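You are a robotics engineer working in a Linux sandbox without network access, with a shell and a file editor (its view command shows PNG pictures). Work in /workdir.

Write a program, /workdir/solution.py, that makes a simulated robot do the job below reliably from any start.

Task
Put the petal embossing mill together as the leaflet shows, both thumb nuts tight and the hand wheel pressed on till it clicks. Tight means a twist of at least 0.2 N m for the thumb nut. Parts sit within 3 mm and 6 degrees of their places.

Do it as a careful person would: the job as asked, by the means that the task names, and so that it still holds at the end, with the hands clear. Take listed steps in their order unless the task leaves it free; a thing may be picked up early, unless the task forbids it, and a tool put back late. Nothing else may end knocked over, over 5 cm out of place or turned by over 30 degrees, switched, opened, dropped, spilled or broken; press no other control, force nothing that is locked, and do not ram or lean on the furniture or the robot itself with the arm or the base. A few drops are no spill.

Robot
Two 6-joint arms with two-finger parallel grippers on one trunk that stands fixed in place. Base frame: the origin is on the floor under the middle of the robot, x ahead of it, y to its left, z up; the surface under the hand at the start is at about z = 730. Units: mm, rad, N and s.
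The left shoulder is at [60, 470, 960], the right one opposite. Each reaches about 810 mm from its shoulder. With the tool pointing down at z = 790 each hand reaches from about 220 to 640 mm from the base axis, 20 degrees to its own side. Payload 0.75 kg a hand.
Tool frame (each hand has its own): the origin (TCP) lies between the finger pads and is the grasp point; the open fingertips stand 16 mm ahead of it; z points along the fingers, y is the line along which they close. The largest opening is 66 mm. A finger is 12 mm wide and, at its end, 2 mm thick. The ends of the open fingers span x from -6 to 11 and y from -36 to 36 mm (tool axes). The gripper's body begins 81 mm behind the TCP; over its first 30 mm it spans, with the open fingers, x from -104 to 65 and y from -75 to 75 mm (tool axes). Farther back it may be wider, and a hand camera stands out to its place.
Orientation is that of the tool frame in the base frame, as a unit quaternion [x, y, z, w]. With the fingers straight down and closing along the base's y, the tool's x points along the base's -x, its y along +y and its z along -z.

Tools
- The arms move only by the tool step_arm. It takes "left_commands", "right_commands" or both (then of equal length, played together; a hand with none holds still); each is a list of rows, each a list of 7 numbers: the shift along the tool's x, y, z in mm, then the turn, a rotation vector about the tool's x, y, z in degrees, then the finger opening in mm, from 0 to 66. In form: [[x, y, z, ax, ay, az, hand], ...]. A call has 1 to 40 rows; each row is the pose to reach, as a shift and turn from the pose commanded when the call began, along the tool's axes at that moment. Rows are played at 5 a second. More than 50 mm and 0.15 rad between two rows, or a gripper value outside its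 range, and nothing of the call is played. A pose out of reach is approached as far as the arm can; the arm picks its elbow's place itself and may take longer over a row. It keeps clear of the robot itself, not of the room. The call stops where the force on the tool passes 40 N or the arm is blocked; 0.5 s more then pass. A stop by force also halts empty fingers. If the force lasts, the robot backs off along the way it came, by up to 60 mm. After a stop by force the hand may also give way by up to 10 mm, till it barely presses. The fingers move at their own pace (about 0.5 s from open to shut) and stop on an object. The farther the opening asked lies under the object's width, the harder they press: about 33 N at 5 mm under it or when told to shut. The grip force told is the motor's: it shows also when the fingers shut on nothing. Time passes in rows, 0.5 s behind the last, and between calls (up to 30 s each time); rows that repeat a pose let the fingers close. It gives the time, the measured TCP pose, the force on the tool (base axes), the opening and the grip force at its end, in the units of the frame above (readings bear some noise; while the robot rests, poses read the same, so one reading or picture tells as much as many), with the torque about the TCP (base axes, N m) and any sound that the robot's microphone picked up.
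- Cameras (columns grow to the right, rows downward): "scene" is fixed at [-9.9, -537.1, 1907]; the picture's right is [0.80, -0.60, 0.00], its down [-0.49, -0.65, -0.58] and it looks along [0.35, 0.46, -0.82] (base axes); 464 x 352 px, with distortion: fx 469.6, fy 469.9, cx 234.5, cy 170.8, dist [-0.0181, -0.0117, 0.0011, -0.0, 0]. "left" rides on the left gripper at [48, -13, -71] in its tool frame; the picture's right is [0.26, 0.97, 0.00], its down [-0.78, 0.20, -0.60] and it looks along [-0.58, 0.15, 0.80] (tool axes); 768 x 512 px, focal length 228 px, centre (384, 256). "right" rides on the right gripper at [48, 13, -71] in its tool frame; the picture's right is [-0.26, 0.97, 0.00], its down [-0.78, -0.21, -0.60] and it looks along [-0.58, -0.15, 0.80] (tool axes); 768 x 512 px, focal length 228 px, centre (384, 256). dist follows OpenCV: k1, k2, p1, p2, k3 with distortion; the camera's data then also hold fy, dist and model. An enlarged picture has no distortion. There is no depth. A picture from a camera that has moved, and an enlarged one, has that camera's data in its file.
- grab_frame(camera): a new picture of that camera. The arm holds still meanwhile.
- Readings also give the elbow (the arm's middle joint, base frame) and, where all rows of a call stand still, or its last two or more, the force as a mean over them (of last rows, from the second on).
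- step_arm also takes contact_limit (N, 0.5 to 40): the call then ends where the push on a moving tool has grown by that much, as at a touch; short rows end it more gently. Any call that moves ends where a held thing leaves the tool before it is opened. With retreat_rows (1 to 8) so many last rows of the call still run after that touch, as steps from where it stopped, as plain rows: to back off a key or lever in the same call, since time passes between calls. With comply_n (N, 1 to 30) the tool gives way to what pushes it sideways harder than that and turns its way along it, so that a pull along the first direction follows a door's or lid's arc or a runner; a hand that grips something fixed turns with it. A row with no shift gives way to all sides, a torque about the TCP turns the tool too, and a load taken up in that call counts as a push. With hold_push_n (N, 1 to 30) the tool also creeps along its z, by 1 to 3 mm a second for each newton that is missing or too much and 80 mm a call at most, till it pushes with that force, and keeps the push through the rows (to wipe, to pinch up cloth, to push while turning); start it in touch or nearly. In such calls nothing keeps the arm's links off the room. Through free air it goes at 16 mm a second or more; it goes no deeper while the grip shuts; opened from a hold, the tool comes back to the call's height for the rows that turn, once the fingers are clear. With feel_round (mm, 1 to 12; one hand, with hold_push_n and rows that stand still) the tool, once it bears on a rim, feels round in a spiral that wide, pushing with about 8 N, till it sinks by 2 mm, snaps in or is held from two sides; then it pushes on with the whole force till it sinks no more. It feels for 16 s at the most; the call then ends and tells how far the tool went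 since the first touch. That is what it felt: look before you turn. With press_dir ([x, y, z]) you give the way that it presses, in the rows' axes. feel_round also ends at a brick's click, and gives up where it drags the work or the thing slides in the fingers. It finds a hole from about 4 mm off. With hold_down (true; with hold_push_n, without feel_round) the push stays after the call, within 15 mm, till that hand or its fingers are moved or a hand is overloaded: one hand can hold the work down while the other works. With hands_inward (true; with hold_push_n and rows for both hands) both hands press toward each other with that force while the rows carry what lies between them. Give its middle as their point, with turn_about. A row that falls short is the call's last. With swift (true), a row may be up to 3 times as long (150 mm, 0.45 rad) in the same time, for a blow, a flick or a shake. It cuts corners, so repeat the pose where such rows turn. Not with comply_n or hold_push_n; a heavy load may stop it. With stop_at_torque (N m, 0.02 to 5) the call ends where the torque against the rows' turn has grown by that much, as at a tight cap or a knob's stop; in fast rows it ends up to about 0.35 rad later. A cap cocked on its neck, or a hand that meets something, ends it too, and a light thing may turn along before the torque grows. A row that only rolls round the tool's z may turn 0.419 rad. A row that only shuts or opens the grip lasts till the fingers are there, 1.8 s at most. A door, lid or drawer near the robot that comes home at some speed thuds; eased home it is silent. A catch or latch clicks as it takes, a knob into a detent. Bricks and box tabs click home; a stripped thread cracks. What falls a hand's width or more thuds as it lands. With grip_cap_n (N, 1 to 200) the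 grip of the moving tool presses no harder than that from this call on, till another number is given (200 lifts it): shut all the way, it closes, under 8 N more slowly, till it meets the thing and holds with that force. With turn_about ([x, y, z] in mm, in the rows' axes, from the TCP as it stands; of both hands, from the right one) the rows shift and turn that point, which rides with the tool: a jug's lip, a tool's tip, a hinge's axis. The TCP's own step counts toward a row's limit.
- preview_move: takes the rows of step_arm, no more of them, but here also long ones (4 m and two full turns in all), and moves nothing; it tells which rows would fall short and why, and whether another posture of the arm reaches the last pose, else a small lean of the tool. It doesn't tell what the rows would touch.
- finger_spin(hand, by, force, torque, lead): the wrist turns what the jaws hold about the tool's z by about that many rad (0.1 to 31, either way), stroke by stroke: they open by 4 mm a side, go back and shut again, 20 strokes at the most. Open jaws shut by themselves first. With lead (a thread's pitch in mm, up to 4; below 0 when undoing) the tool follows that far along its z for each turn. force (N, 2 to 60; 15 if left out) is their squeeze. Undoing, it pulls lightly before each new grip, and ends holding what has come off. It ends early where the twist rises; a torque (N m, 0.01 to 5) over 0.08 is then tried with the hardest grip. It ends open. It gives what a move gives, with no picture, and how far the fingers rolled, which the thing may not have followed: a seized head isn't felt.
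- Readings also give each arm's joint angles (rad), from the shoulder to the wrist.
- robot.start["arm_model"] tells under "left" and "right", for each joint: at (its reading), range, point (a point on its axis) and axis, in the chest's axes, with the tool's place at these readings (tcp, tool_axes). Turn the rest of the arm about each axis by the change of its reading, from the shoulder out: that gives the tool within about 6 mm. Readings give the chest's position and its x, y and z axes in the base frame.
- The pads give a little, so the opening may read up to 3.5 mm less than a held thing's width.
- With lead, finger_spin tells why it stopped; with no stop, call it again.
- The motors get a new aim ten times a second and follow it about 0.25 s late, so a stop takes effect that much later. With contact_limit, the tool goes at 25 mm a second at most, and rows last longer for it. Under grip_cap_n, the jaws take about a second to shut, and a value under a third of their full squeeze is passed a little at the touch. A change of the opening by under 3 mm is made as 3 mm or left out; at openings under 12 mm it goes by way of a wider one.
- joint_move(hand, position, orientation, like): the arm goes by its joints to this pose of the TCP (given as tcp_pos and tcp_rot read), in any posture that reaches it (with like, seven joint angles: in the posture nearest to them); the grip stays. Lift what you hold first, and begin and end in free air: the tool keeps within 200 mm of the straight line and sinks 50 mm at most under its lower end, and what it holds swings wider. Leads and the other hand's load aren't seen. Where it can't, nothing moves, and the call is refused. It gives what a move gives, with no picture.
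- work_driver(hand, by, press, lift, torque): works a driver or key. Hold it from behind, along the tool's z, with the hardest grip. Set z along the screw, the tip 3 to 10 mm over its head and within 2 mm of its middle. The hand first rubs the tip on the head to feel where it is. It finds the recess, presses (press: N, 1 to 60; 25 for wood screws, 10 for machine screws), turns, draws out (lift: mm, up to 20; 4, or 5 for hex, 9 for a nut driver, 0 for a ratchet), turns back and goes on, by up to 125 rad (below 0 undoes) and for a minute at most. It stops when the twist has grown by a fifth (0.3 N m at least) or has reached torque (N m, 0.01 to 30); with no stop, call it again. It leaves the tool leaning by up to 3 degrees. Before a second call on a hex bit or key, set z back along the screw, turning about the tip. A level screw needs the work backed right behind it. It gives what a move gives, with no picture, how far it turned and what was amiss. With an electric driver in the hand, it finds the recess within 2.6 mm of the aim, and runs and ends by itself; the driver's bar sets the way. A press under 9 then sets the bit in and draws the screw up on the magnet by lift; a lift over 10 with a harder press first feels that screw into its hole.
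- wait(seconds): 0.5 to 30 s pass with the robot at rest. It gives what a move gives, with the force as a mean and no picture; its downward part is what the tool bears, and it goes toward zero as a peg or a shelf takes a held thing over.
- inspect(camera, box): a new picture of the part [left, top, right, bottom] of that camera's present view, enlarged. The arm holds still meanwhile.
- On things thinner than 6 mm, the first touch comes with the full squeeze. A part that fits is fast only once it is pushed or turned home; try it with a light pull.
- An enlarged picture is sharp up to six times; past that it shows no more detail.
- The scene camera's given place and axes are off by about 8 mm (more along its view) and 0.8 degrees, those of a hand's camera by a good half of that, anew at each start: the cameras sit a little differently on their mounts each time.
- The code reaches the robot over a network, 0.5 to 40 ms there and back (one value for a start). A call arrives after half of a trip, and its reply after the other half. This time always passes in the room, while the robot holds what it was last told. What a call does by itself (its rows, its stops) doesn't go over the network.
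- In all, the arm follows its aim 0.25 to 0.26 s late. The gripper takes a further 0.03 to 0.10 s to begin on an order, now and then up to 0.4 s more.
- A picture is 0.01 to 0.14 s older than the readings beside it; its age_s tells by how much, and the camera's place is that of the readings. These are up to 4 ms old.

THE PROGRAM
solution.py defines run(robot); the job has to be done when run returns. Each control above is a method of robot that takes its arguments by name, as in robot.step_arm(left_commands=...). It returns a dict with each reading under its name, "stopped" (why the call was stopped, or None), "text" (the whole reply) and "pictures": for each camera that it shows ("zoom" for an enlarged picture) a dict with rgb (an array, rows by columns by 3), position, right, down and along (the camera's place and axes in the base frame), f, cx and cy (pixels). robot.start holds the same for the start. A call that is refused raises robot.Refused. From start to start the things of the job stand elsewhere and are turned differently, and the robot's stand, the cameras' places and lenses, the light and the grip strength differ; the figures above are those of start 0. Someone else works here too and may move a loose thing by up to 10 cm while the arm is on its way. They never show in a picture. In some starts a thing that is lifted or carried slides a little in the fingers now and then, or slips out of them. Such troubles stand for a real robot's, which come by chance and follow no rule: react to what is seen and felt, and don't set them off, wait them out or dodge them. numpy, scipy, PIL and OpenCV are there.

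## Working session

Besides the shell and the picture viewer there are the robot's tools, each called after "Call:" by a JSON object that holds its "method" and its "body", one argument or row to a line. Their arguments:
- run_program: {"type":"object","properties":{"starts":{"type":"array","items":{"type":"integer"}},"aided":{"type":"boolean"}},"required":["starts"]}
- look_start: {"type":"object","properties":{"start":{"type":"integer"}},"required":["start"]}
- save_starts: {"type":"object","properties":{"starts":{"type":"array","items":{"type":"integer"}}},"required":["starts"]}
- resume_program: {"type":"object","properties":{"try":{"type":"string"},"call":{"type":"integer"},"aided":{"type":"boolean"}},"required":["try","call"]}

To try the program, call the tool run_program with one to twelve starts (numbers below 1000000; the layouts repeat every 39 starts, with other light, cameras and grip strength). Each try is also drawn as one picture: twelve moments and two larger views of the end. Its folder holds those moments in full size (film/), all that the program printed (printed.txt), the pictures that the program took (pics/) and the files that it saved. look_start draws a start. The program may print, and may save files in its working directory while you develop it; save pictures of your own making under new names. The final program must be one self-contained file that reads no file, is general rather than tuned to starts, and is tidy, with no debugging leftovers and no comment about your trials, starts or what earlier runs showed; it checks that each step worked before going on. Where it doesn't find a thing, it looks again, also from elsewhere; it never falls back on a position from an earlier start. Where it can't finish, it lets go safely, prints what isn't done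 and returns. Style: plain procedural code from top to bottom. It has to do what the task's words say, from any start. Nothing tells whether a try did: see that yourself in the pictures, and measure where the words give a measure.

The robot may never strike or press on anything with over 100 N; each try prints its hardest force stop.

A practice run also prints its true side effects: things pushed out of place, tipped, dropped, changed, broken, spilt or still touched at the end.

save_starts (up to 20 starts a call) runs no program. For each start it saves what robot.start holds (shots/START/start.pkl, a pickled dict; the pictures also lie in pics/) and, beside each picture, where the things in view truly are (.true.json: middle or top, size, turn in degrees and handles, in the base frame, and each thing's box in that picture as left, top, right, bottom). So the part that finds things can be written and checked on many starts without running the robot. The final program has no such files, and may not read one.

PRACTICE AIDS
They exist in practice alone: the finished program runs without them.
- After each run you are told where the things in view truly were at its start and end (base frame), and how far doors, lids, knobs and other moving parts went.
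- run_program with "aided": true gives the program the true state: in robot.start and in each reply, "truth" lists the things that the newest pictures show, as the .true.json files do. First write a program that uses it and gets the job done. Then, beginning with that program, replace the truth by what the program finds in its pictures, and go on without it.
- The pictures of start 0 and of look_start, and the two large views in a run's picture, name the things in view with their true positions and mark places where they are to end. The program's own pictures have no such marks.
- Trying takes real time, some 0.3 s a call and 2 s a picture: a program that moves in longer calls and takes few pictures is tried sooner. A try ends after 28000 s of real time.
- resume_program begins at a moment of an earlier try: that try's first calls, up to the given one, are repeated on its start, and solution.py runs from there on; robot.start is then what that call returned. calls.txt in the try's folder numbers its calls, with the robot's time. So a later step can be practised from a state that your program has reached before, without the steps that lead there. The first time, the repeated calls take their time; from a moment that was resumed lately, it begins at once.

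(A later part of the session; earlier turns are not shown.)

```bash
cd /workdir; cat src/d_motion.py; cat src/f_plan.py
```

```text
# ---------------------------------------------------------------- what the robot knows

W = Record()
TABLE_Z, BOARD_THICKNESS, WIDE_OPEN = 730.0, 9.0, 66.0
STAND = solid([box(-300, 182, -640, 640, 780, 836)] + [lathe([(85, 836), (70, 1000)], 8, 60, 470 * s) for s in (1, -1)])


def camera_pose(h, q, offsets):
    return forward(h, q + offsets[:6]) @ pose(turn(offsets[9:]), offsets[6:9]) @ W.arms[h].mount


def offsets_of(h, state=None):
    """The calibration of an arm: six joint offsets, then the shift and turn of its hand."""
    return (W.state if state is None else state)[:12] if h == 'left' else (W.state if state is None else state)[12:24]


def frame_pose(state=None):
    state = W.state if state is None else state
    return pose(turn(state[27] * Z), state[24:27])


def tool_pose(h, q=None):
    offsets = offsets_of(h)
    return forward(h, (W.arms[h].q if q is None else q) + offsets[:6]) @ pose(turn(offsets[9:]), offsets[6:9])


def joints_for(h, T):
    offsets = offsets_of(h)
    return backward(h, T @ inv(pose(turn(offsets[9:]), offsets[6:9]))) - offsets[:6]


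def in_reach(q):
    return ((q > JOINT_LOW) & (q < JOINT_HIGH)).all(-1)


def seated_shapes():
    return [(t.kind.model, frame_pose() @ t.seat) for t in W.things if t.seat is not None]


def loose_shapes(skip=None):
    return [(t.kind.model, t.T) for t in W.things if t.seat is None and t is not skip and not any(t is a.held for a in W.arms.values())]


def mill_shapes():
    return [(W.frame, frame_pose())] + seated_shapes() if W.frame_known else []


def obstacles(skip=None):
    return W.fixed + W.holders + mill_shapes() + loose_shapes(skip)


def clearance(points, spare, shapes, far=25.0):
    """For each row of points, the least room to the shapes, up to far."""
    room = np.full(len(points), far)
    spare = np.broadcast_to(spare, points.shape[1])
    row_low, row_high = points.min(1), points.max(1)
    for model, T in shapes:
        corners = carry(T, box(*np.c_[model.low, model.high].ravel()))
        low, high = corners.min(0) - far, corners.max(0) + far
        rows = np.flatnonzero(((row_high > low) & (row_low < high)).all(1))
        r, c = np.nonzero(((points[rows] > low) & (points[rows] < high)).all(2))
        for k in range(0, len(r), 20000):
            i, j = rows[r[k:k + 20000]], c[k:k + 20000]
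            np.minimum.at(room, i, distance(model, carry(inv(T), points[i, j])) - spare[j])
    return room


def hand_room(h, q, opening, shapes):
    """The room that hand and forearm have in the postures q. The thin studs are tested against the hand's body."""
    points, spare = hand_skin(opening)
    _, elbow, wrist, _ = links(h, q + offsets_of(h)[:6])
    T = tool_pose(h, q)
    forearm = wrist[:, None] + np.linspace(0, 0.5, 5)[:, None] * (elbow - wrist)[:, None] - 38 * Z
    room = clearance(np.concatenate([carry(T, points), forearm], 1), np.r_[spare, np.full(5, 15)], shapes)
    if any(model is W.frame for model, _ in shapes):
        studs = carry(inv(T) @ frame_pose(), np.array([[s * STUD_X, s * CHEEK_Y, STUD_TOP - 3] for s in (1, -1)]))
        room = np.minimum(room, distance(gripper(opening, 4), studs.reshape(-1, 3)).reshape(-1, 2).min(1) - 6)
    return room


def free_room(h, q, opening, shapes):
    """The room that the hand has together with what it holds."""
    arm = W.arms[h]
    room = hand_room(h, q, opening, shapes)
    if arm.held:
        room = np.minimum(room, clearance(carry(tool_pose(h, q) @ arm.grip, arm.held.kind.model.skin), 0, shapes))
    return room


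# ---------------------------------------------------------------- moving

DROOP = np.array([0, -0.17, -0.04, -1.0, -0.8, 0]) * DEG
FRICTION = np.array([0.11, 0.6, 0.31, 0.15, 0.07, 0.13]) * DEG
FRICTION_BY_LOAD = np.array([0, 0.066, 0, 0, 0, 0]) * DEG
RUN_UP = np.array([0.2, 0.7, 0.5, 0.3, 0.5, 0.3]) * DEG
SOFTNESS = np.array([0.38, 0.15, 0.12, 1.0, 0.57, 4.0]) * DEG


def take_in(reply):
    """Note the readings of a reply. The coarse joint angles are sharpened by the tool's position."""
    for h, arm in W.arms.items():
        q = np.delete(reply[h + '_joint angles'], 2)
        J = lever_arms(h, q)
        arm.q = q + J.T @ np.linalg.solve(J @ J.T + 350 ** 2 * np.eye(3), reply[h + '_tcp_pos'] - forward(h, q)[:3, 3])
        arm.opening, arm.force, arm.torque = reply[h + '_opening'], np.array(reply[h + '_ft_force']), np.array(reply[h + '_wrist_torque'])
    W.heard += str(reply.get('heard') or '')
    W.reply = reply; hear(reply) #D
    return reply


def lead(h, q, way):
    """How far the aim must lie from q for the soft joints to stop there when they come from the given sides."""
    arm = W.arms[h]
    torques = weight_torques(h, q, arm.held.kind.mass if arm.held else 0.0)
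    return DROOP * torques + way * (FRICTION + FRICTION_BY_LOAD * np.abs(torques)) + np.where(way > 0, *arm.trim)


def command(h, aim):
    """Send the joints to an aim. This is the more exact way to move, and it leaves the aim known."""
    T = forward(h, aim)
    try:
        reply = W.robot.joint_move(hand=h, position=T[:3, 3].tolist(), like=np.insert(aim, 2, 0).tolist(),
                                   orientation=Rotation.from_matrix(T[:3, :3]).as_quat().tolist())
    except W.robot.Refused as refusal:
        raise Trouble(f'the {h} arm cannot move so: {refusal}')
    W.arms[h].aim = aim
    return take_in(reply)


def anchor(h):
    """Let the arm rest where it stands."""
    arm = W.arms[h]
    arm.goal = arm.q
    command(h, arm.q + (lead(h, arm.q, np.ones(6)) + lead(h, arm.q, -np.ones(6))) / 2)


def has_slipped(arm):
    return arm.held is not None and arm.opening < arm.width - 6


def check_stop(h, reply):
    """Any stop is a trouble, but for one at a torque that was asked for. So is a part that has left the fingers."""
    arm = W.arms[h]
    if reply['stopped']:
        log('stopped', reply['stopped'], arm.force, arm.torque, arm.q) #D
        anchor(h)
        if 'torque grew' not in reply['stopped']:
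            raise Trouble(f'the {h} arm was stopped: {reply["stopped"]}')
    if has_slipped(arm):
        raise Trouble(f'the {arm.held.kind.name} has slipped')


def step(h, q, way, learn=0.0):
    """A short move to the posture q, each joint going the given way. The allowance learns this share of the miss."""
    arm = W.arms[h]
    arm.goal, arm.way = q, way
    check_stop(h, command(h, q + lead(h, q, way)))
    note_drive(h, learn) #D
    J = lever_arms(h, q) * FRICTION ** 0.5
    miss = 0.25 * (q - arm.q) + 0.75 * FRICTION ** 0.5 * (np.linalg.pinv(J) @ lever_arms(h, q) @ (q - arm.q))
    arm.trim = np.clip(arm.trim + learn * np.clip(miss, -0.6 * DEG, 0.6 * DEG) * np.array([way > 0, way < 0]), -0.9 * DEG, 0.9 * DEG)


def drive(h, path, **options):
    """Take the arm through the postures of path, one a row, making up for droop and friction."""
    arm = W.arms[h]
    aims, last, moved = [arm.aim], arm.q, np.zeros(6, bool)
    for q in path:
        going = np.abs(q - last) > 0.02 * DEG
        arm.way, last, moved = np.where(going, np.sign(q - last), arm.way), np.where(going, q, last), moved | going
        aim = np.where(moved, last + lead(h, last, arm.way), arm.aim)
        row = gap(forward(h, aims[-1]), forward(h, aim))
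        n = int(max(np.linalg.norm(row[:3]) / 46, np.linalg.norm(row[3:]) / 0.14)) + 1
        aims += list(np.linspace(aims[-1], aim, n + 1)[1:])
    for k in range(1, len(aims), 40):
        steps = inv(forward(h, arm.aim)) @ forward(h, np.array(aims[k:k + 40]))
        rows = np.c_[steps[:, :3, 3], rotvec(steps) / DEG, np.full(len(steps), arm.fingers)]
        try:
            reply = take_in(W.robot.step_arm(**{h + '_commands': rows.tolist()}, **options))
        except W.robot.Refused as refusal:
            raise Trouble(f'the {h} arm cannot move so: {refusal}')
        arm.aim, arm.goal = aims[k:k + 40][-1], last
        check_stop(h, reply)
        if reply['stopped']:
            break
    return reply


def path_length(h, q):
    T = forward(h, q)
    turns = np.linalg.norm(rotvec(inv(T[:-1]) @ T[1:]), axis=1)
    steps = np.max([np.linalg.norm(np.diff(T[:, :3, 3], axis=0), axis=1), 270 * turns, 200 * np.abs(np.diff(q, axis=0)).max(1)], 0)
    return np.r_[0, np.cumsum(steps)]


def follow(h, q, speed, **options):
    """Go along a finely spaced path at up to speed mm a row, starting and ending gently."""
    s, marks = path_length(h, q), [0.0]
    while marks[-1] < s[-1]:
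        marks.append(marks[-1] + min(speed, 1.2 + 1.5 * marks[-1], 8 + 0.8 * (s[-1] - marks[-1])))
    marks = s[-1] * (1 - np.array(marks[-2::-1] or [0]) / (marks[-1] + 1e-9))
    return drive(h, np.array([np.interp(marks, s, joint) for joint in q.T]).T, **options)


def line(h, A, B, n=15):
    """Postures along a straight line between two tool poses."""
    q = joints_for(h, between(A, B, np.linspace(0, 1, n)))
    if not ((q > LIMIT_LOW) & (q < LIMIT_HIGH))[1:].all() or np.abs(np.diff(q, axis=0)).max() > 0.5:
        raise Trouble(f'the {h} arm cannot reach there')
    return q


def glide(h, T, speed=12, **options):
    return follow(h, line(h, tool_pose(h), T), speed, **options)


def arrive(h, T, way, within):
    """Bring the tool to within so many mm of the line through T along way, with every joint ready to go on along it."""
    if np.linalg.norm(gap(tool_pose(h), T)[:3]) > 16:
        glide(h, shift(-6 * way) @ T)
    q, beyond = line(h, T, shift(8 * way) @ T, 2)
    sides = np.where(beyond >= q, 1, -1)
    for attempt in range(6):
        run_up = q - sides * RUN_UP
        back = np.where(np.abs(run_up - W.arms[h].q) > 0.1 * DEG, np.sign(run_up - W.arms[h].q), -sides)
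        step(h, run_up, back, 0.6 * (attempt > 0))
        step(h, q, sides, 0.6 if attempt > 1 else 0.9)
        miss = gap(tool_pose(h), T)
        log('   arrive', miss[:3], miss[3:] / DEG) #D
        if np.linalg.norm(np.cross(miss[:3], way)) < within * (1 + attempt / 7) and abs(miss[:3] @ way) < 1 + within:
            break


def advance(h, offset):
    """Go on from the last goal by a short offset, steering back to the line. Gives how far the tool then lags behind."""
    arm, along = W.arms[h], unit(offset)
    start = tool_pose(h, arm.goal)
    end, aside = shift(offset) @ start, np.cross(along, np.cross(gap(tool_pose(h), start)[:3], along))
    before, q = line(h, shift(-along) @ end, end, 2)
    way = np.where(np.abs(q - before) > 0.02 * DEG, np.sign(q - before), arm.way)
    steered = joints_for(h, shift(0.7 * np.clip(aside, -1.2, 1.2)) @ end)
    aim = arm.aim + steered - arm.goal + lead(h, q, way) - lead(h, arm.goal, arm.way)
    arm.goal, arm.way = q, way
    check_stop(h, command(h, aim))
    note_drive(h, 0) #D
    log('   advance', offset, 'miss', gap(tool_pose(h), end)[:3], gap(tool_pose(h), end)[3:] / DEG, 'force', arm.force) #D
    return gap(tool_pose(h), end)[:3] @ along


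def bear(h, T, force, motion):
    """Let the tool, held up at T, bear on with a force, every joint ready to go on along motion."""
    arm = W.arms[h]
    arm.goal, beyond = line(h, T, shift(motion) @ T, 2)
    arm.way = np.where(beyond >= arm.goal, 1, -1)
    check_stop(h, command(h, arm.goal + lead(h, arm.goal, arm.way) + SOFTNESS * (force @ lever_arms(h, arm.goal)) / 1000))


def set_fingers(h, opening, **options):
    W.arms[h].fingers = float(np.clip(opening, 0, WIDE_OPEN))
    return drive(h, [W.arms[h].q] * 2, **options)


def route(h, goal):
    """A path to the posture goal that keeps clear of everything known, lifted no higher than need be."""
    start, opening = W.arms[h].q, max(W.arms[h].opening, W.arms[h].fingers)

    def lifted(q, height):
        raised = np.clip(joints_for(h, shift(height * Z) @ tool_pose(h, q)), JOINT_LOW, JOINT_HIGH)
        return raised if np.abs(raised - q).max() < 1.2 else q - [0, height / 500, 0, 0, 0, 0]

    heights = (0, 35, 80, 140, 220)
    ways = [[start, lifted(start, a), lifted((start + goal) / 2, m), lifted(goal, b), goal]
            for a in heights for b in heights for m in {(a + b) / 2, max(a, b) + 70}]
    paths = [np.vstack([np.linspace(p, q, int(np.abs(q - p).max() / 0.03) + 1, endpoint=False) for p, q in zip(w, w[1:])] + [goal])
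             for w in ways]
    shapes = obstacles() + W.leaflet + W.unseen
    ends, best = free_room(h, np.array([start, goal]), opening, shapes), (-np.inf, None)
    for path, s in sorted(((p, path_length(h, p)) for p in paths), key=lambda c: c[1][-1]):
        need = np.minimum(18, np.minimum(ends[0] + 0.15 * s, ends[1] + 0.15 * (s[-1] - s)) - 1.5)
        margin = (free_room(h, path, opening, shapes) - need).min()
        if margin > best[0]:
            best = margin, path
        if margin > 0:
            break
    if best[0] < -5:
        raise Trouble(f'the {h} arm has no free way')
    return best[1]


def home(h):
    return joints_for(h, pose(pointing(0.0, 0.2), [340, 445 * SIDE[h], 1010]))


def travel(h, goal, alone=True):
    """Take the arm to a posture. The other arm gets out of the way first, unless it has work there."""
    other = W.arms[h].other
    if alone and np.abs(W.arms[other].q - home(other)).max() > 0.2:
        follow(other, route(other, home(other)), 40)
    if np.abs(goal - W.arms[h].q).max() > 0.003:
        follow(h, route(h, goal), 30 if W.arms[h].held else 40)


# ---------------------------------------------------------------- choosing grasps

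HANDS = list(SIDE)
BACK_OFF, RELAY_COST, SHOULDER_LOAD = 50.0, 3.0, 12.6


def subset(found, i):
    return Record(**{key: value[i] for key, value in vars(found).items()})


def options(kind, sites, rise, grasps=None, hands=HANDS, same=None):
    """All ways in which an arm can hold the part at one of the sites, back off from it and move it by rise."""
    G, widths, costs = (kind.grasps, kind.widths, kind.costs) if grasps is None else grasps
    local = (kind.same if same is None else same)[:, None] @ G
    site, same, grasp = np.nonzero((np.einsum('ni,sgi->nsg', sites[:, 2, :3], local[..., :3, 2]) < -0.25) & np.isfinite(costs))
    up = np.einsum('ni,nij->nj', sites[site, 2], local[same, grasp])
    floor = np.minimum(carry(sites, kind.model.skin)[..., 2].min(1), W.board[2, 3])[site]
    body = (up[:, :3] @ np.vstack(BODY).T).min(1) - 7
    tips = (np.c_[up[:, 0], -np.abs(up[:, 1]), up[:, 2]] @ finger_slice(15.5, -40).T).min(1) - np.abs(up[:, 1]) * (widths[grasp] / 2 + 5)
    i = np.flatnonzero(up[:, 3] + np.minimum(body, tips) > floor + 0.5)
    site, same, grasp = site[i], same[i], grasp[i]
    T, columns = sites[site] @ local[same, grasp], []
    for h in hands:
        q = joints_for(h, T)
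        i = np.flatnonzero(in_reach(q))
        cost = strain(q[i]) + 0.6 * np.arccos(np.clip(-T[i, 2, 2], -1, 1)) ** 2 + costs[grasp[i]] / 2
        load = weight_torques(h, q[i], kind.mass)[:, 1]
        cost += np.where(load < SHOULDER_LOAD, 0.8 * np.maximum(load - SHOULDER_LOAD + 1.5, 0) ** 2, np.inf)
        for U in (T[i] @ shift(-BACK_OFF * Z), shift(rise) @ T[i]):
            there = joints_for(h, U)
            cost += np.where(np.abs(there - q[i]).max(1) < 0.8, 0.3 * strain(there), np.inf)
        i, cost = i[np.isfinite(cost)], cost[np.isfinite(cost)]
        columns.append((np.full(len(i), HANDS.index(h)), site[i], same[i], grasp[i], widths[grasp[i]], T[i], cost))
    return Record(**dict(zip(('hand', 'site', 'same', 'grasp', 'width', 'T', 'cost'), map(np.concatenate, zip(*columns)))))


def crowding(found, rise, play, shapes, tightest=0.5):
    """The cost of how near the hand comes to things in each option, its fingers opened by play."""
    room, leaflet = np.full((2, len(found.cost)), 25.0)
    moves = [(0, 0, play), (0, 0.4, 0), (0.35, 0, play), (0, 1, 0), (1, 0, play)]
    for hand, width in set(zip(found.hand, found.width)):
        for back, part, wider in moves:
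            i = np.flatnonzero((found.hand == hand) & (found.width == width) & (room > tightest))
            for i in np.array_split(i, len(i) // 300 + 1) if len(i) else []:
                h, opening = HANDS[hand], min(width + wider, WIDE_OPEN)
                q = joints_for(h, shift(part * rise) @ found.T[i] @ shift(-back * BACK_OFF * Z))
                room[i] = np.minimum(room[i], hand_room(h, q, opening, shapes))
                if back == part == 0:
                    leaflet[i] = hand_room(h, q, opening, W.leaflet)
    cost = 2 * np.maximum(1 - room / 7, 0) ** 2 + 2 * np.maximum(-room, 0) + 0.15 * np.maximum(8 - leaflet, 0)
    return np.where(room > tightest, cost, np.inf)


def cheapest(found, onward, rise, play, shapes, most=900, tightest=0.5):
    """The option with the least cost, counting what follows it and how near it comes to things. None if there is none."""
    total, best = found.cost + onward, None
    order = np.argsort(total)[:min(most, np.isfinite(total).sum())]
    for i in np.split(order, np.cumsum(45 * 1.15 ** np.arange(40)).astype(int)):
        if not len(i) or (best and best.cost < total[i[0]] + 0.15):
            break
        checked = total[i] + crowding(subset(found, i), rise, play, shapes, tightest)
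        if checked.min() < (best.cost if best else np.inf):
            best = subset(found, i[np.argmin(checked)])
            best.cost, best.h = checked.min(), HANDS[best.hand]
    return best


def least(index, values, size):
    result = np.full(size, np.inf)
    np.minimum.at(result, index, values)
    return result


def seat_options(kind, seat, grasps=None, hands=HANDS):
    """The ways to hold the part in its seat that leave room for the hand."""
    rise = -kind.way * (kind.entry + 20)
    found = options(kind, (frame_pose() @ seat)[None], frame_pose()[:3, :3] @ rise, grasps, hands)
    found.cost += crowding(found, frame_pose()[:3, :3] @ rise, 7, W.fixed + mill_shapes())
    return subset(found, np.isfinite(found.cost))


def hanging(arm):
    """The pose of a held part under an upright hand, when part or fingers touch the plane z = 0."""
    T = pose(pointing(0.0)) @ arm.grip
    low = min(carry(T, arm.held.kind.model.corners)[:, 2].min(), -FINGER[0][:, 2].max())
    return shift(-middle_of(arm.held.kind.model, T) * [1, 1, 0] - low * Z) @ T


def free_sites(thing):
    """Poses in which a part can be laid down at a dozen places on the board, and the cost of each.

    At worst it is put back where it was, or let go just as it hangs in the fingers.
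    """
    kind, shapes = thing.kind, W.holders + mill_shapes() + loose_shapes(thing)
    grid = carry(W.board, [[x, y, 0] for x in (-135, -105, -70, -20, 40, 110) for y in np.linspace(-360, 360, 19)])
    rests = np.array(list(kind.rests[:kind.steady]) + [hanging(arm) for arm in W.arms.values() if arm.held is thing])
    dislike = np.r_[0, np.full(kind.steady - 1, 0.7), 25]
    sites = shift(grid)[:, None] @ (turns_about(Z, 12)[:, None] @ rests).reshape(-1, 4, 4)
    outline = carry(sites.reshape(-1, 4, 4), kind.model.skin[::len(kind.model.skin) // 60 + 1])
    room = clearance(outline, 0, shapes, 75.0).reshape(len(grid), -1)
    liking, chosen = room.max(1) - 0.12 * np.linalg.norm(grid[:, :2] - [380, 0], axis=1) - 1000 * (room.max(1) < 18), []
    while len(chosen) < 12 and liking.max() > -500:
        chosen.append(np.argmax(liking))
        apart = np.linalg.norm(grid - grid[chosen[-1]], axis=1)
        liking -= 30 * (apart < 110) + 1000 * (apart < 35)
    spot, way = np.nonzero(room[chosen] >= 18)
    costs = RELAY_COST + dislike[way % len(rests)] + 0.03 * np.maximum(40 - room[chosen][spot, way], 0)
    return np.concatenate([sites[chosen][spot, way], thing.T[None]]), np.r_[costs, 14]


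def with_relays(thing, value):
    """Extend the cost of each hand's grasps by ways that lay the part down and take it anew.

    Also gives the places for that, each with the cost from there on.
    """
    sites, extra = free_sites(thing)
    found = options(thing.kind, sites, 30 * Z)
    for _ in range(2):
        onward, taken = extra + least(found.site, found.cost + value[found.hand, found.grasp], len(sites)), value
        value = np.minimum(value, least((found.hand, found.grasp), found.cost + onward[found.site], value.shape))
    return value, Record(sites=sites, onward=onward, extra=extra, value=taken)


def best_pick(thing, T, value):
    found = options(thing.kind, T[None], 30 * Z)
    return cheapest(found, value[found.hand, found.grasp], 30 * Z, 12, obstacles(thing))


def seat_value(kind, seat):
    found = seat_options(kind, seat)
    return least((found.hand, found.grasp), found.cost, (2, len(kind.grasps)))


def rough_pick(thing):
    """A grasp that comes askew or off centre, so that the closing fingers drag the part into a proper one. None if there is none."""
    kind, dice = thing.kind, np.random.default_rng(len(W.things))
    pads = (thing.T @ kind.same[:, None] @ kind.grasps @ shift(PAD)).reshape(-1, 4, 4)
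    proper = dice.choice(np.flatnonzero((np.abs(pads[:, 2, 1]) < 0.75) & (pads[:, 2, 2] < -0.1)), 150000)
    yaw, lean, across, along = dice.uniform(-1, 1, (4, len(proper))) ** [[1], [3], [3], [1]] * [[45 * DEG], [30 * DEG], [13], [6]]
    final = kind.widths[proper % len(kind.widths)]
    held = pads[proper] @ shift(np.c_[along, 0 * along, 0.4 * final * np.abs(lean)])
    R = turn(np.outer(yaw, Z)) @ held[:, :3, :3] @ turn(np.outer(lean, X))
    T = pose(R, held[:, :3, 3] + across[:, None] * R[..., 1]) @ shift(-PAD)
    widths = np.full(len(T), np.inf)
    for i in np.array_split(np.flatnonzero(np.any([in_reach(joints_for(h, T)) for h in HANDS], 0)), 100):
        x, y, z = np.moveaxis(carry(inv(T[i]) @ thing.T, kind.model.skin), -1, 0)
        span = (np.abs(y) * ((z < 15) & (np.abs(x - 3) < 12 - 0.3 * z) & (np.abs(y) < 42))).max(1)
        widths[i] = 4 * np.ceil(np.maximum(span, final[i] / 2 + np.abs(across[i])) / 2)
    i = np.flatnonzero(widths < WIDE_OPEN - 4)
    costs = (0.1 * np.abs(yaw) + 0.15 * np.abs(lean)) / DEG + 0.3 * np.abs(across) + 0.3 * np.abs(along)
    found = options(kind, thing.T[None], 30 * Z, (inv(thing.T) @ T[i], widths[i], costs[i]), same=np.eye(4)[None])
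    choice = cheapest(found, 0, 30 * Z, 12, obstacles(thing), 40000, -10)
    if choice:
        k = i[choice.grasp]
        choice.rough, choice.final, choice.grip = True, final[k], shift(PAD) @ inv(held[k]) @ thing.T
    return choice


def plan_pick(thing, value):
    """The proper grasp that leads on with the least trouble, value being the cost from each grasp on. None if there is none."""
    choice = best_pick(thing, thing.T, value)
    log('direct', thing.kind.name, choice and (choice.h, choice.cost), 'seat', value.min(1)) #D
    if choice is None or choice.cost > value.min() + RELAY_COST + 1.5:
        choice = best_pick(thing, thing.T, with_relays(thing, value)[0])
    if choice:
        choice.rough, choice.final = False, choice.width
    return choice


def late_pick(thing, T, others):
    """The best proper grasp on a part at T once the mill is built up to the last of its kind. None if that hems it in."""
    step = max(k for k, (name, _) in enumerate(SEATS) if name == thing.kind.name)
    mill = [(W.frame, frame_pose())] + [(W.kinds[name].model, frame_pose() @ shift(place)) for name, place in SEATS[:step]]
    return cheapest(options(thing.kind, T[None], 30 * Z), 0, 30 * Z, 12, W.fixed + W.holders + mill + others)


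def blades(plate, height):
    """Poses in which the plate stands on its end at the origin, to push a thing of some height along y. Also their costs."""
    grid = np.meshgrid(np.arange(-30, 31, 7.5) * DEG, [0, np.pi], [0, -12, 12], np.array([0, -18, 18]) * DEG)
    lean, face, aside, skew = [g.ravel() for g in grid]
    T = spin(np.outer(lean + np.pi / 2, X)) @ spin(np.outer(face, Y))
    _, y, z = np.moveaxis(carry(T, plate.skin), -1, 0)
    front = np.where(z < z.min(1)[:, None] + height, y, -np.inf).max(1)
    return spin(np.outer(skew, Z)) @ shift(np.c_[aside, -front, -z.min(1)]) @ T, 3 * lean ** 2 + 0.04 * np.abs(aside) + 3 * np.abs(skew)


def shoves(thing, plate):
    """Ways to shove a part into the open with the plate: its poses behind the part, the cost of each, and the shift."""
    skin, shapes, ways = carry(thing.T, thing.kind.model.skin), obstacles(thing) + W.leaflet, []
    foot = np.r_[skin[:, :2].mean(0), floor_under(skin.mean(0)) + 7]
    poses, costs = blades(plate, np.ptp(skin[:, 2]))
    for heading in turns_about(Z, 18):
        way, room, ends = heading[:3, 1], 25.0, []
        sites = shift(foot + (((skin - foot) @ way).min() - 9) * way) @ heading @ poses
        for length in range(0, 170, 14):
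            room = np.minimum(room, clearance(carry(shift(length * way) @ sites, plate.skin), 0, shapes))
            if room.max() < 4 or clearance((skin + max(length, 8) * way + 6 * Z)[None], 0, shapes)[0] < 2:
                break
            then = length > 40 and late_pick(thing, shift(length * way) @ thing.T, loose_shapes(thing))
            if then:
                ends.append(Record(sites=sites[room >= 4], costs=costs[room >= 4] + then.cost + length / 80, offset=(length + 9) * way))
        ways += sorted(ends, key=lambda end: end.costs.min())[:1]
    return ways


def shove_options(kind, way, grasps, hands=HANDS):
    """The ways to hold the plate through a shove that leave room for the hand."""
    found = options(kind, way.sites, way.offset, grasps, hands)
    found.cost += way.costs[found.site] + crowding(found, way.offset, 0, obstacles(), 4)
    return subset(found, np.isfinite(found.cost))


def shove_value(kind, ways):
    """The cost of the best shove for each hand's grasps on the plate, of those that can be had from above."""
    value = np.full((2, len(kind.grasps)), np.inf)
    for way in ways:
        found = shove_options(kind, way, (kind.grasps, kind.widths, np.where(kind.grasps[:, 2, 2] < -0.65, kind.costs, np.inf)))
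        value = np.minimum(value, least((found.hand, found.grasp), found.cost, value.shape))
    return value


def present_grasp(h):
    arm = W.arms[h]
    return inv(arm.grip)[None], np.array([arm.width]), np.zeros(1)


def plan_relay(h, value):
    """Where to lay the held part down so that a better grasp is to be had. Without a value, anywhere."""
    thing = W.arms[h].held
    value = np.zeros((2, len(thing.kind.grasps))) if value is None else value
    relays, best = with_relays(thing, value)[1], None
    found = options(thing.kind, shift(3 * Z) @ relays.sites, 30 * Z, present_grasp(h), [h])
    for _ in range(10):
        choice = cheapest(found, relays.onward[found.site], 30 * Z, 9, obstacles(thing))
        if choice is None or (best and best.cost < choice.cost + 0.3):
            break
        then = best_pick(thing, relays.sites[choice.site], relays.value)
        choice.cost += relays.extra[choice.site] + (then.cost if then else 50) - relays.onward[choice.site]
        relays.onward[choice.site] = np.inf
        best = choice if best is None or choice.cost < best.cost else best
    if best is None:
        raise Trouble(f'there is no place to lay the {thing.kind.name} down')
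    log('relay plan', best.cost, relays.sites[best.site][:3, 3], 'up', relays.sites[best.site][2, :3]) #D
    return best


def plan_strokes(kind, seat):
    """The easiest wide stroke round a stud: the hand, its pose on the nut at the start, and the angle."""
    found, n = seat_options(kind, seat), len(kind.same)
    lean = np.arccos(np.clip(-found.T[:, 2, 2], -1, 1))
    cost = least((found.hand, found.grasp, found.same), found.cost + lean, (2, len(kind.grasps), n))
    steps = np.arange(3, n // 2 + 1)
    total = np.array([np.max([np.roll(cost, k, 2) for k in range(s + 1)], 0) + 9 / s for s in steps])
    for i in np.argsort(total, axis=None)[:np.isfinite(total).sum()]:
        s, hand, grasp, same = np.unravel_index(i, total.shape)
        hold, angle = frame_pose() @ seat @ kind.same[same] @ kind.grasps[grasp], -2 * np.pi * steps[s] / n
        centre = (frame_pose() @ seat)[:3, 3]
        q = joints_for(HANDS[hand], arc(hold, centre, angle))
        if np.abs(np.diff(q, axis=0)).max() < 0.25:
            log('strokes', HANDS[hand], total.ravel()[i], 'angle', angle / DEG, 'tool z', hold[:3, 2], 'x', hold[:3, 0], 'q', q[0], q[len(q) // 2], q[-1]) #D
            return HANDS[hand], shift(-centre) @ hold, angle
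    raise Trouble('there is no room to turn the thumb nut')
```

```bash
cd /workdir; sed -n 560,700p runs/034_start37/log.txt | cut -c1-190 | grep -v "closed\|truth" | head -120
```

```text
[ 689.3  1102]  seat bridge plate 0.98 [ 0.41 -0.67  0.39] [ 0.12  0.08 -0.09] True True
[ 690.7  1104] CHECKPOINT 7 time 690.70
[ 690.7  1104] ===== 7 thumb nut
[ 690.7  1104] direct thumb nut ('left', np.float64(2.806968401072847)) seat [0.13  inf]
[ 690.7  1104] pick plan left 2.81 rough False width 26.40 tool z [-0.71 -0.16 -0.69] x [ 0.67  0.15 -0.73] q [ 0.23  0.82  1.59  0.28  1.51 -2.91]
[ 705.3  1123]   show 156 v161 again 0.52 0.52
[ 705.3  1123]    settle [182] [np.float64(0.65)]
[ 705.3  1123]  seen again [ -6.95 -11.12  -9.63] [-6.29  9.71 -6.79]
[ 705.3  1123] TROUBLE the thumb nut lies differently now
[ 705.3  1123] direct thumb nut None seat [0.13  inf]
[ 705.3  1124] pick plan left 6.36 rough False width 26.40 tool z [-0.45  0.13 -0.88] x [-0.89  0.01  0.46] q [0.42 0.68 1.76 0.04 1.2  0.27]
[ 716.9  1137]   show 157 v162 again 0.67 0.67
[ 716.9  1137]    settle [185] [np.float64(0.62)]
[ 716.9  1137]  seen again [-2.95 -1.45  0.  ] [-3.36  2.98  1.52]
[ 718.6  1141]   show 158 v163 again 0.66 0.66
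[ 718.6  1141]    settle [140] [np.float64(0.54)]
[ 718.6  1141]  seen again [0.16 0.02 0.18] [-2.58 -0.15  2.42]
[ 720.3  1143]    arrive [ 0.11  0.12 -0.55] [-0.05 -0.02  0.13]
[ 721.0  1144]    advance [-2.99  0.02 -5.2 ] miss [-0.44 -0.35 -0.49] [-0.21 -0.16  0.11] force [ 2.7 -0.8  4.1]
[ 721.8  1145]    advance [-2.99  0.02 -5.2 ] miss [-0.44  0.31 -0.78] [-0.33 -0.09  0.33] force [ 3.2 -0.5  3.8]
[ 722.9  1147]  gripped 23.90 of 26.40 29.00
[ 724.6  1152]   show 159 v164 grip 0.59
[ 724.6  1152]  grip 0.59 True [0.36 0.02 1.  ] [-0.    0.55 -0.01] opening 23.90
[ 724.6  1153] relay plan 5.41 [391.29 335.81 752.61] up [-1.  -0.1  0. ]
[ 729.3  1163] holder at [442.53 378.37 751.41] 157.20
[ 729.3  1165]   show 160 v166 grip 0.54
[ 729.3  1165]  grip 0.54 True [-0.15  0.05  0.28] [-0.01  0.05 -0.02] opening 23.90
[ 733.0  1171]    arrive [-0.96 -0.27  0.75] [-0.17  0.12 -0.05]
[ 733.7  1173]    advance [-0.   -0.   -4.67] miss [ 0.52 -0.22  0.57] [-0.21  0.06 -0.02] force [ 1.4 -0.5  5.3]
[ 734.5  1174]    advance [-0.   -0.   -4.67] miss [1.2  0.31 0.51] [-0.25 -0.06 -0.05] force [-1.8  1.5  6.9]
[ 735.2  1176]    advance [-0.   -0.   -4.67] miss [ 0.1   1.07 -4.06] [-0.05  0.32  0.18] force [-7.5  5.  21.9]
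[ 738.5  1183] direct thumb nut ('left', np.float64(1.7293048930720567)) seat [0.13  inf]
[ 738.5  1183] pick plan left 1.73 rough False width 26.40 tool z [-0.58  0.18 -0.79] x [-0.7   0.38  0.6 ] q [ 0.38  0.87  1.39  0.01  1.55 -0.17]
[ 742.4  1189]   show 161 v167 again 0.86 0.49
[ 742.4  1189]    settle [402] [np.float64(0.81)]
[ 742.4  1189]  seen again [-0.52 -1.38  0.54] [ 0.15  0.33 -0.23]
[ 744.0  1193]   show 162 v168 again 0.81 0.53
[ 744.0  1193]    settle [242] [np.float64(0.59)]
[ 744.0  1193]  seen again [-0.37  0.29 -1.11] [-0.11 -0.27 -0.05]
[ 745.8  1195]    arrive [ 0.62 -0.28 -1.81] [-0.22 -0.07  0.13]
[ 747.3  1197]    arrive [-0.01  0.23 -0.16] [-0.13 -0.09  0.05]
[ 748.0  1198]    advance [-3.49  1.12 -4.75] miss [-0.33  0.3  -0.42] [-0.18 -0.18  0.03] force [ 3.4 -0.8  4.2]
[ 748.8  1199]    advance [-3.49  1.12 -4.75] miss [-0.1  -0.08  0.11] [-0.2  -0.12 -0.01] force [ 4.1 -0.4  3.7]
[ 749.9  1201]  gripped 24.30 of 26.40 29.40
[ 751.6  1206]   show 163 v169 grip 0.84
[ 751.6  1206]  grip 0.84 True [ 0.67  0.15 -0.37] [-0.31  0.08  0.4 ] opening 24.30
[ 751.6  1206] bring 0.81 tool z [ 0.   -0.79 -0.61] x [-0.01  0.61 -0.79] q [ 0.23  0.81  1.15  0.96  1.19 -1.82]
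[ 757.0  1218]   show 164 v171 frame 0.63
[ 757.0  1219]   frame left 0.63 [ 0.03  0.15 -1.36] [ 0.01 -0.32 -0.12] 2.40
[ 757.0  1219]  frame seen True
[ 757.0  1219]   show 165 v170 grip 0.72
[ 757.0  1219]  grip 0.72 True [0.12 0.23 1.72] [ 0.69  4.   -0.92] opening 24.30
[ 757.0  1219]   show 166 v170 aim
[ 759.0  1222]    arrive [-0.57  0.38 -0.42] [0.06 0.26 0.16]
[ 759.0  1225]   show 167 v173 frame 0.61
[ 759.0  1225]   frame left 0.61 [ 0.5  -1.1  -0.16] [-0.    0.14  0.42] 1.52
[ 759.0  1225]  frame seen True
[ 759.0  1225]   show 168 v172 grip 0.71
[ 759.0  1225]  grip 0.71 True [ 0.3  0.2 -0.4] [-0.22  0.44  0.34] opening 24.30
[ 759.0  1225]   show 169 v172 aim
[ 760.9  1229]    arrive [-0.03 -0.14 -0.33] [ 0.25  0.05 -0.01]
[ 761.6  1230]    advance [ 0.   0.  -2.5] miss [0.44 0.82 0.97] [ 0.29 -0.02  0.08] force [1.9 0.5 3.1]
[ 762.3  1231]    advance [ 0.   0.  -2.5] miss [0.41 1.   0.75] [ 0.33 -0.02  0.13] force [2.5 0.7 4.1]
[ 763.0  1233]    advance [ 0.    0.   -3.67] miss [0.61 0.92 0.43] [0.27 0.   0.21] force [ 3.3 -0.2  3.5]
[ 763.8  1234]    advance [ 0.    0.   -3.67] miss [ 0.09  0.96 -2.26] [0.47 0.25 0.16] force [ 4.1 -0.2  5.4]
[ 763.8  1238]   show 170 v175 frame 0.81
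[ 763.8  1238]   frame left 0.81 [ 0.27 -0.04  0.17] [0.67 0.22 0.32] 0.46
[ 763.8  1238]  frame seen True
[ 763.8  1238]   show 171 v174 grip 0.68
[ 763.8  1238]  grip 0.68 True [ 0.01  0.26 -0.05] [-0.22  0.01  0.34] opening 24.30
[ 763.8  1238]   show 172 v174 aim
[ 763.8  1238]  pushed thumb nut of 9 left -1.23
[ 767.4  1246]   show 173 v177 frame 0.79
[ 767.4  1246]   frame left 0.79 [-0.03  0.05 -0.06] [-0.02 -0.19 -0.29] 0.81
[ 767.4  1246]  frame seen True
[ 767.4  1247]   show 174 v176 seat 0.42
[ 767.4  1247]  seat thumb nut 0.42 [-6.4  -0.38  4.88] [4.82 3.14 0.  ] False True
[ 777.5  1261]   show 175 v179 frame 0.75
[ 777.5  1261]   frame left 0.75 [ 0.36 -0.37  0.2 ] [ 0.04  0.22 -0.16] 0.49
[ 777.5  1261]  frame seen True
[ 777.5  1261]   show 176 v178 seat 0.77
[ 777.5  1261]  seat thumb nut 0.77 [-0.45 -0.28 -5.53] [-1.41 -3.09  0.  ] True True
[ 777.5  1261] TROUBLE the thumb nut does not sit right
[ 777.5  1262] direct thumb nut ('left', np.float64(0.8357433498753882)) seat [0.12  inf]
[ 777.5  1262] pick plan left 0.84 rough False width 26.40 tool z [ 0.31 -0.02 -0.95] x [-0.95 -0.02 -0.31] q [ 0.55  0.72  1.09 -0.18  1.06  0.54]
[ 783.4  1271]   show 177 v180 again 0.91 0.53
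[ 783.4  1271]    settle [456] [np.float64(0.83)]
[ 783.4  1271]  seen again [-0.07 -0.35 -4.94] [ 1.55  3.14 -5.  ]
[ 785.1  1274]   show 178 v181 again 0.91 0.58
[ 785.1  1274]    settle [433] [np.float64(0.65)]
[ 785.1  1274]  seen again [-0.19 -0.02  0.54] [-0.11  0.46 -5.  ]
[ 786.8  1276]    arrive [-0.86  0.64  0.72] [-0.1  -0.08  0.15]
[ 787.6  1277]    advance [ 1.47 -0.26 -5.81] miss [-2.65  1.68 -4.19] [0.24 0.83 0.28] force [ 2.5 -2.1  5.1]
[ 789.1  1278]    arrive [-0.76  0.38 -0.51] [ 0.46  0.05 -0.33]
[ 789.9  1279]    advance [ 1.47 -0.26 -5.81] miss [ 0.18  0.32 -1.43] [ 0.25 -0.11 -0.27] force [-13.5   7.5   1. ]
[ 790.6  1280]    advance [ 1.47 -0.26 -5.81] miss [-0.57  0.19 -2.83] [ 0.4   0.12 -0.32] force [-4.8  1.8  2.6]
[ 792.1  1282]    arrive [-0.25  0.28 -0.73] [ 0.21  0.13 -0.08]
[ 792.9  1283]    advance [ 1.47 -0.26 -5.81] miss [ 0.68 -0.33 -0.76] [ 0.04 -0.21 -0.14] force [-13.5   7.    0.2]
[ 793.6  1284]    advance [ 1.47 -0.26 -5.81] miss [ 0.76 -0.05  0.06] [ 0.04 -0.22 -0.11] force [-12.8   6.4   0.8]
[ 794.7  1286]  gripped 25.50 of 26.40 28.80
[ 796.4  1291]   show 179 v182 grip 0.90
[ 796.4  1291]  grip 0.90 True [-0.18 -0.    0.34] [ 0.19 -0.62 -0.05] opening 25.50
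[ 796.4  1291] bring 0.16 tool z [ 0.22 -0.12 -0.97] x [-0.84  0.47 -0.25] q [ 0.5   0.74  1.01 -0.02  1.15 -0.09]
[ 798.7  1297]   show 180 v184 frame 0.70
[ 798.7  1297]   frame left 0.70 [0.11 0.15 0.25] [ 0.04 -0.27  0.01] 0.39
[ 798.7  1297]  frame seen True
[ 798.7  1297]   show 181 v183 grip 0.97
[ 798.7  1297]  grip 0.97 True [-0.01  0.02  0.03] [-0.23 -0.12  0.06] opening 25.50
[ 798.7  1297]   show 182 v183 aim
[ 800.6  1301]    arrive [-0.91 -0.01 -1.51] [ 0.3   0.36 -0.17]
[ 800.6  1303]   show 183 v186 frame 0.74
[ 800.6  1303]   frame left 0.74 [-0.25 -0.29 -0.07] [ 0.06 -0.34 -0.01] 1.21
[ 800.6  1304]  frame seen True
[ 800.6  1304]   show 184 v185 grip 0.93
[ 800.6  1304]  grip 0.93 True [-0.03  0.01  0.06] [ 0.1  -0.02 -0.03] opening 25.50
[ 800.6  1304]   show 185 v185 aim
[ 802.5  1307]    arrive [ 0.41  0.59 -0.17] [-0.19  0.01  0.11]
[ 804.0  1309]    arrive [-0.27 -0.54 -0.35] [-0.17  0.16 -0.2 ]
[ 804.7  1311]    advance [ 0.   0.  -2.5] miss [ 0.69 -0.5   0.78] [-0.24  0.06 -0.05] force [ 3.3 -1.3  4.6]
[ 805.5  1312]    advance [ 0.   0.  -2.5] miss [0.74 0.24 0.97] [-0.24  0.08  0.02] force [2.6 0.  4.4]
```

```bash
cd /workdir; sed -n 700,812p runs/034_start37/log.txt | cut -c1-170 | grep -v "closed\|truth\|show\|arrive\|frame" | head -80; ls runs/034_start37 | head -50 | tr '\n' ' '
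```

```text
[ 820.5  1340]    settle [607] [np.float64(0.7)]
[ 820.5  1340]  seen again [-0.07  0.09 -0.01] [-0.52 -0.08  5.  ]
[ 824.5  1345]    advance [ 2.98  2.1  -4.77] miss [-0.34  0.47 -0.68] [-0.08  0.36  0.01] force [-8.6  6.6  2.8]
[ 825.2  1346]    advance [ 2.98  2.1  -4.77] miss [ 0.01  1.21 -1.27] [-0.05  0.41  0.14] force [-5.4  5.1  3.8]
[ 826.4  1349]  gripped 25.10 of 26.40 28.90
[ 828.1  1354]  grip 0.82 True [ 0.35 -0.06  0.77] [0.17 0.03 0.13] opening 25.10
[ 828.1  1354] bring 0.55 tool z [ 0.   -0.61 -0.79] x [ 0.01 -0.79  0.61] q [0.28 0.78 1.08 0.67 1.18 1.55]
[ 838.0  1372]  sliver [-0.05  0.06  0.17] [ 0.02 -0.01 -0.04]
[ 838.0  1372]  grip 0.85 True [ 0.36 -0.02  0.16] [-0.03 -0.2  -0.02] opening 24.30
[ 841.5  1379]  peek 0.08 0.10 [-64.79  62.96  26.43  -0.01   0.3   -0.  ]
[ 843.7  1389]  sliver [-0.03  0.47  0.32] [ 0.09 -0.02  0.04]
[ 843.7  1389]  grip 0.86 True [ 0.    0.02 -0.03] [ 0.01 -0.02  0.01] opening 24.30
[ 845.7  1395]  sliver [-0.2   0.49  0.07] [0.1  0.03 0.07]
[ 845.7  1395]  grip 0.84 True [-0.04  0.    0.03] [-0.16 -0.14 -0.12] opening 24.30
[ 848.4  1400]    advance [ 0.   0.  -2.5] miss [0.56 0.14 0.57] [ 0.23 -0.17 -0.12] force [3.9 0.1 3.6]
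[ 849.1  1401]    advance [ 0.   0.  -2.5] miss [0.08 0.18 0.28] [ 0.26 -0.1  -0.15] force [3.  0.3 3.6]
[ 849.8  1402]    advance [ 0.    0.   -3.43] miss [-0.19  0.24  0.55] [ 0.26 -0.13 -0.17] force [ 3.6 -0.2  3.8]
[ 850.5  1404]    advance [ 0.    0.   -3.43] miss [-0.63  0.34  0.68] [ 0.21 -0.06 -0.19] force [3.3 0.5 4.5]
[ 850.5  1408]  grip 0.79 True [-0.02  0.04  0.01] [-0.04 -0.03 -0.03] opening 24.30
[ 850.5  1408]  pushed thumb nut of 9 left -3.45
[ 854.0  1417]  seat thumb nut 0.88 [ 0.54 -0.05 -9.53] [ 0.02 -0.25  0.  ] True True
[ 854.0  1417] TROUBLE a place is out of sight
[ 854.0  1419] direct thumb nut ('left', np.float64(2.1449478156527553)) seat [0.13  inf]
[ 854.0  1419] pick plan left 2.14 rough False width 26.40 tool z [ 0.53  0.31 -0.79] x [0.68 0.4  0.61] q [ 0.71  0.77  1.14 -0.74  1.11 -1.68]
[ 868.9  1437]    settle [426] [np.float64(0.78)]
[ 868.9  1437]  seen again [-0.36 -0.51 -0.46] [-0.31  0.1  -0.  ]
[ 870.7  1441]    settle [595] [np.float64(0.7)]
[ 870.7  1441]  seen again [ 0.29  0.01 -0.3 ] [ 0.17 -0.27  0.  ]
[ 873.1  1444]    advance [ 3.18  1.84 -4.74] miss [-0.    0.19  0.97] [-0.14 -0.23 -0.1 ] force [-13.2  11.2   1.6]
[ 873.8  1445]    advance [ 3.18  1.84 -4.74] miss [-0.09  1.2  -1.02] [ 0.06 -0.03  0.02] force [-13.5  10.7   2.5]
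[ 874.9  1451]  gripped 24.30 of 26.40 29.20
[ 876.6  1458]  grip 0.81 True [-0.01 -0.04 -0.12] [ 0.01 -0.16  0.01] opening 24.30
[ 876.6  1458] bring 0.53 tool z [ 0.   -0.61 -0.79] x [ 0.   -0.79  0.61] q [0.29 0.78 1.08 0.67 1.18 1.54]
[ 887.0  1480]  sliver [0.15 0.06 0.17] [ 0.01 -0.04 -0.04]
[ 887.0  1480]  grip 0.89 True [-0.03 -0.01 -0.01] [0.09 0.12 0.07] opening 24.30
[ 890.5  1486]  peek 0.08 0.11 [-63.29  62.18  26.65   0.29  -0.     0.  ]
[ 892.7  1497]  sliver [-0.46  0.35  0.23] [ 0.01 -0.01 -0.06]
[ 892.7  1497]  grip 0.89 True [ 0.01 -0.   -0.03] [0.06 0.07 0.04] opening 24.30
[ 894.6  1504]  sliver [-0.53  0.39 -0.08] [ 0.02  0.03 -0.01]
[ 894.6  1504]  grip 0.86 True [-0.02 -0.04  0.  ] [ 0.29 -0.13  0.23] opening 24.30
[ 897.3  1508]    advance [ 0.   0.  -2.5] miss [-0.16  0.63  0.57] [ 0.09 -0.09  0.1 ] force [ 3.2 -0.5  3.4]
[ 898.0  1509]    advance [ 0.   0.  -2.5] miss [0.57 0.46 0.4 ] [ 0.09 -0.08  0.21] force [5.1 0.2 3.6]
[ 898.7  1511]    advance [ 0.    0.   -3.55] miss [0.43 0.46 0.55] [ 0.08 -0.04  0.29] force [ 4.2 -0.5  4.8]
[ 899.5  1513]    advance [ 0.    0.   -3.55] miss [0.4  0.76 0.72] [ 0.12 -0.05  0.28] force [3.6 0.1 5.1]
[ 899.5  1515]  sliver [-0.5   0.38 -0.02] [0.03 0.03 0.02]
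[ 899.5  1516]  grip 0.79 True [0.01 0.04 0.1 ] [-0.23  0.31 -0.18] opening 24.30
[ 899.5  1516]  pushed thumb nut of 9 left -4.01
[ 903.1  1525]  seat thumb nut 0.85 [-0.27  0.02 -9.4 ] [ 0.14 -0.3  -0.  ] True True
[ 903.1  1525] TROUBLE a place is out of sight
[ 903.1  1526] direct thumb nut ('left', np.float64(2.452226280955996)) seat [0.13  inf]
[ 903.1  1526] pick plan left 2.45 rough False width 26.40 tool z [ 0.61  0.36 -0.7 ] x [0.61 0.36 0.71] q [ 0.75  0.77  1.2  -0.91  1.09 -1.54]
[ 917.9  1544]    settle [382] [np.float64(0.76)]
[ 917.9  1544]  seen again [-0.36 -0.69 -0.44] [ 0.01  0.52 -5.  ]
calls.txt drives.pkl film film.png log.txt pics printed.txt show_000.jpg show_001.jpg show_002.jpg show_003.jpg show_004.jpg show_005.jpg show_006.jpg show_007.jpg show_008.jpg show_009.jpg show_010.jpg show_011.jpg show_012.jpg show_013.jpg show_014.jpg show_015.jpg show_016.jpg show_017.jpg show_018.jpg show_019.jpg show_020.jpg show_021.jpg show_022.jpg show_023.jpg show_024.jpg show_025.jpg show_026.jpg show_027.jpg show_028.jpg show_029.jpg show_030.jpg show_031.jpg show_032.jpg show_033.jpg show_034.jpg show_035.jpg show_036.jpg show_037.jpg show_038.jpg show_039.jpg show_040.jpg show_041.jpg show_042.jpg 
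```

```bash
cd /workdir; grep -n "thumb nut" runs/034_start37/log.txt | head -8 | cut -c1-200; grep -n "thumb\|nut" runs/034_start37/printed.txt | head; sed -n 1,257p src/b_models.py | grep -n -i "nut\|THREAD\|BRIDGE_TOP\|STUD"; cat > /tmp/mont.py <<'EOF'
import sys, cv2, numpy as np
run=sys.argv[1]; ids=[int(a) for a in sys.argv[2:]]
ims=[cv2.resize(cv2.imread(f'/workdir/runs/{run}/show_{i:03d}.jpg'),(480,320)) for i in ids]
while len(ims)%3: ims.append(np.zeros_like(ims[0]))
cv2.imwrite('/tmp/m.jpg',np.vstack([np.hstack(ims[k:k+3]) for k in range(0,len(ims),3)]))
EOF
python3 /tmp/mont.py 034_start37 156 157 158 159 161 163 165 176 181
```

```text
43:[  99.8   162] found thumb nut [378.85 -45.2  747.73] up [-0.  0.  1.] yaw -105.00
63:[ 212.3   307] found thumb nut [361.29 337.31 754.3 ] up [-0.85 -0.   -0.52] yaw -167.00
562:[ 690.7  1104] ===== 7 thumb nut
563:[ 690.7  1104] direct thumb nut ('left', np.float64(2.806968401072847)) seat [0.13  inf]
568:[ 705.3  1123] TROUBLE the thumb nut lies differently now
569:[ 705.3  1123] direct thumb nut None seat [0.13  inf]
591:[ 738.5  1183] direct thumb nut ('left', np.float64(1.7293048930720567)) seat [0.13  inf]
631:[ 763.8  1238]  pushed thumb nut of 9 left -1.23
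69:CHEEK_Y, STUD_X, CHEEK_TOP, BRIDGE_TOP, THREAD_TOP, STUD_TOP = 62.1, 19.0, 116.1, 124.1, 130.0, 135.0
83:        pieces.append(lathe([(2.9, CHEEK_TOP), (2.9, STUD_TOP - 0.8), (2.1, STUD_TOP)], 24, s * STUD_X, s * CHEEK_Y))
110:def nut_shape():
127:                 [(ring(4, z, 24, s * STUD_X, s * CHEEK_Y), n) for s in (1, -1) for z, n in ((8, Z), (0, -Z))], step=2)
240:        kind('thumb nut', nut_shape(), ('gold',), turns_about(Z, 24), [-Z, Z, X], [([0, 0, 10.5], Y, 26.4, 0)], 6, 9, Z,
255:         ('thumb nut', [STUD_X, CHEEK_Y, THREAD_TOP]), ('thumb nut', [-STUD_X, -CHEEK_Y, THREAD_TOP]),
```

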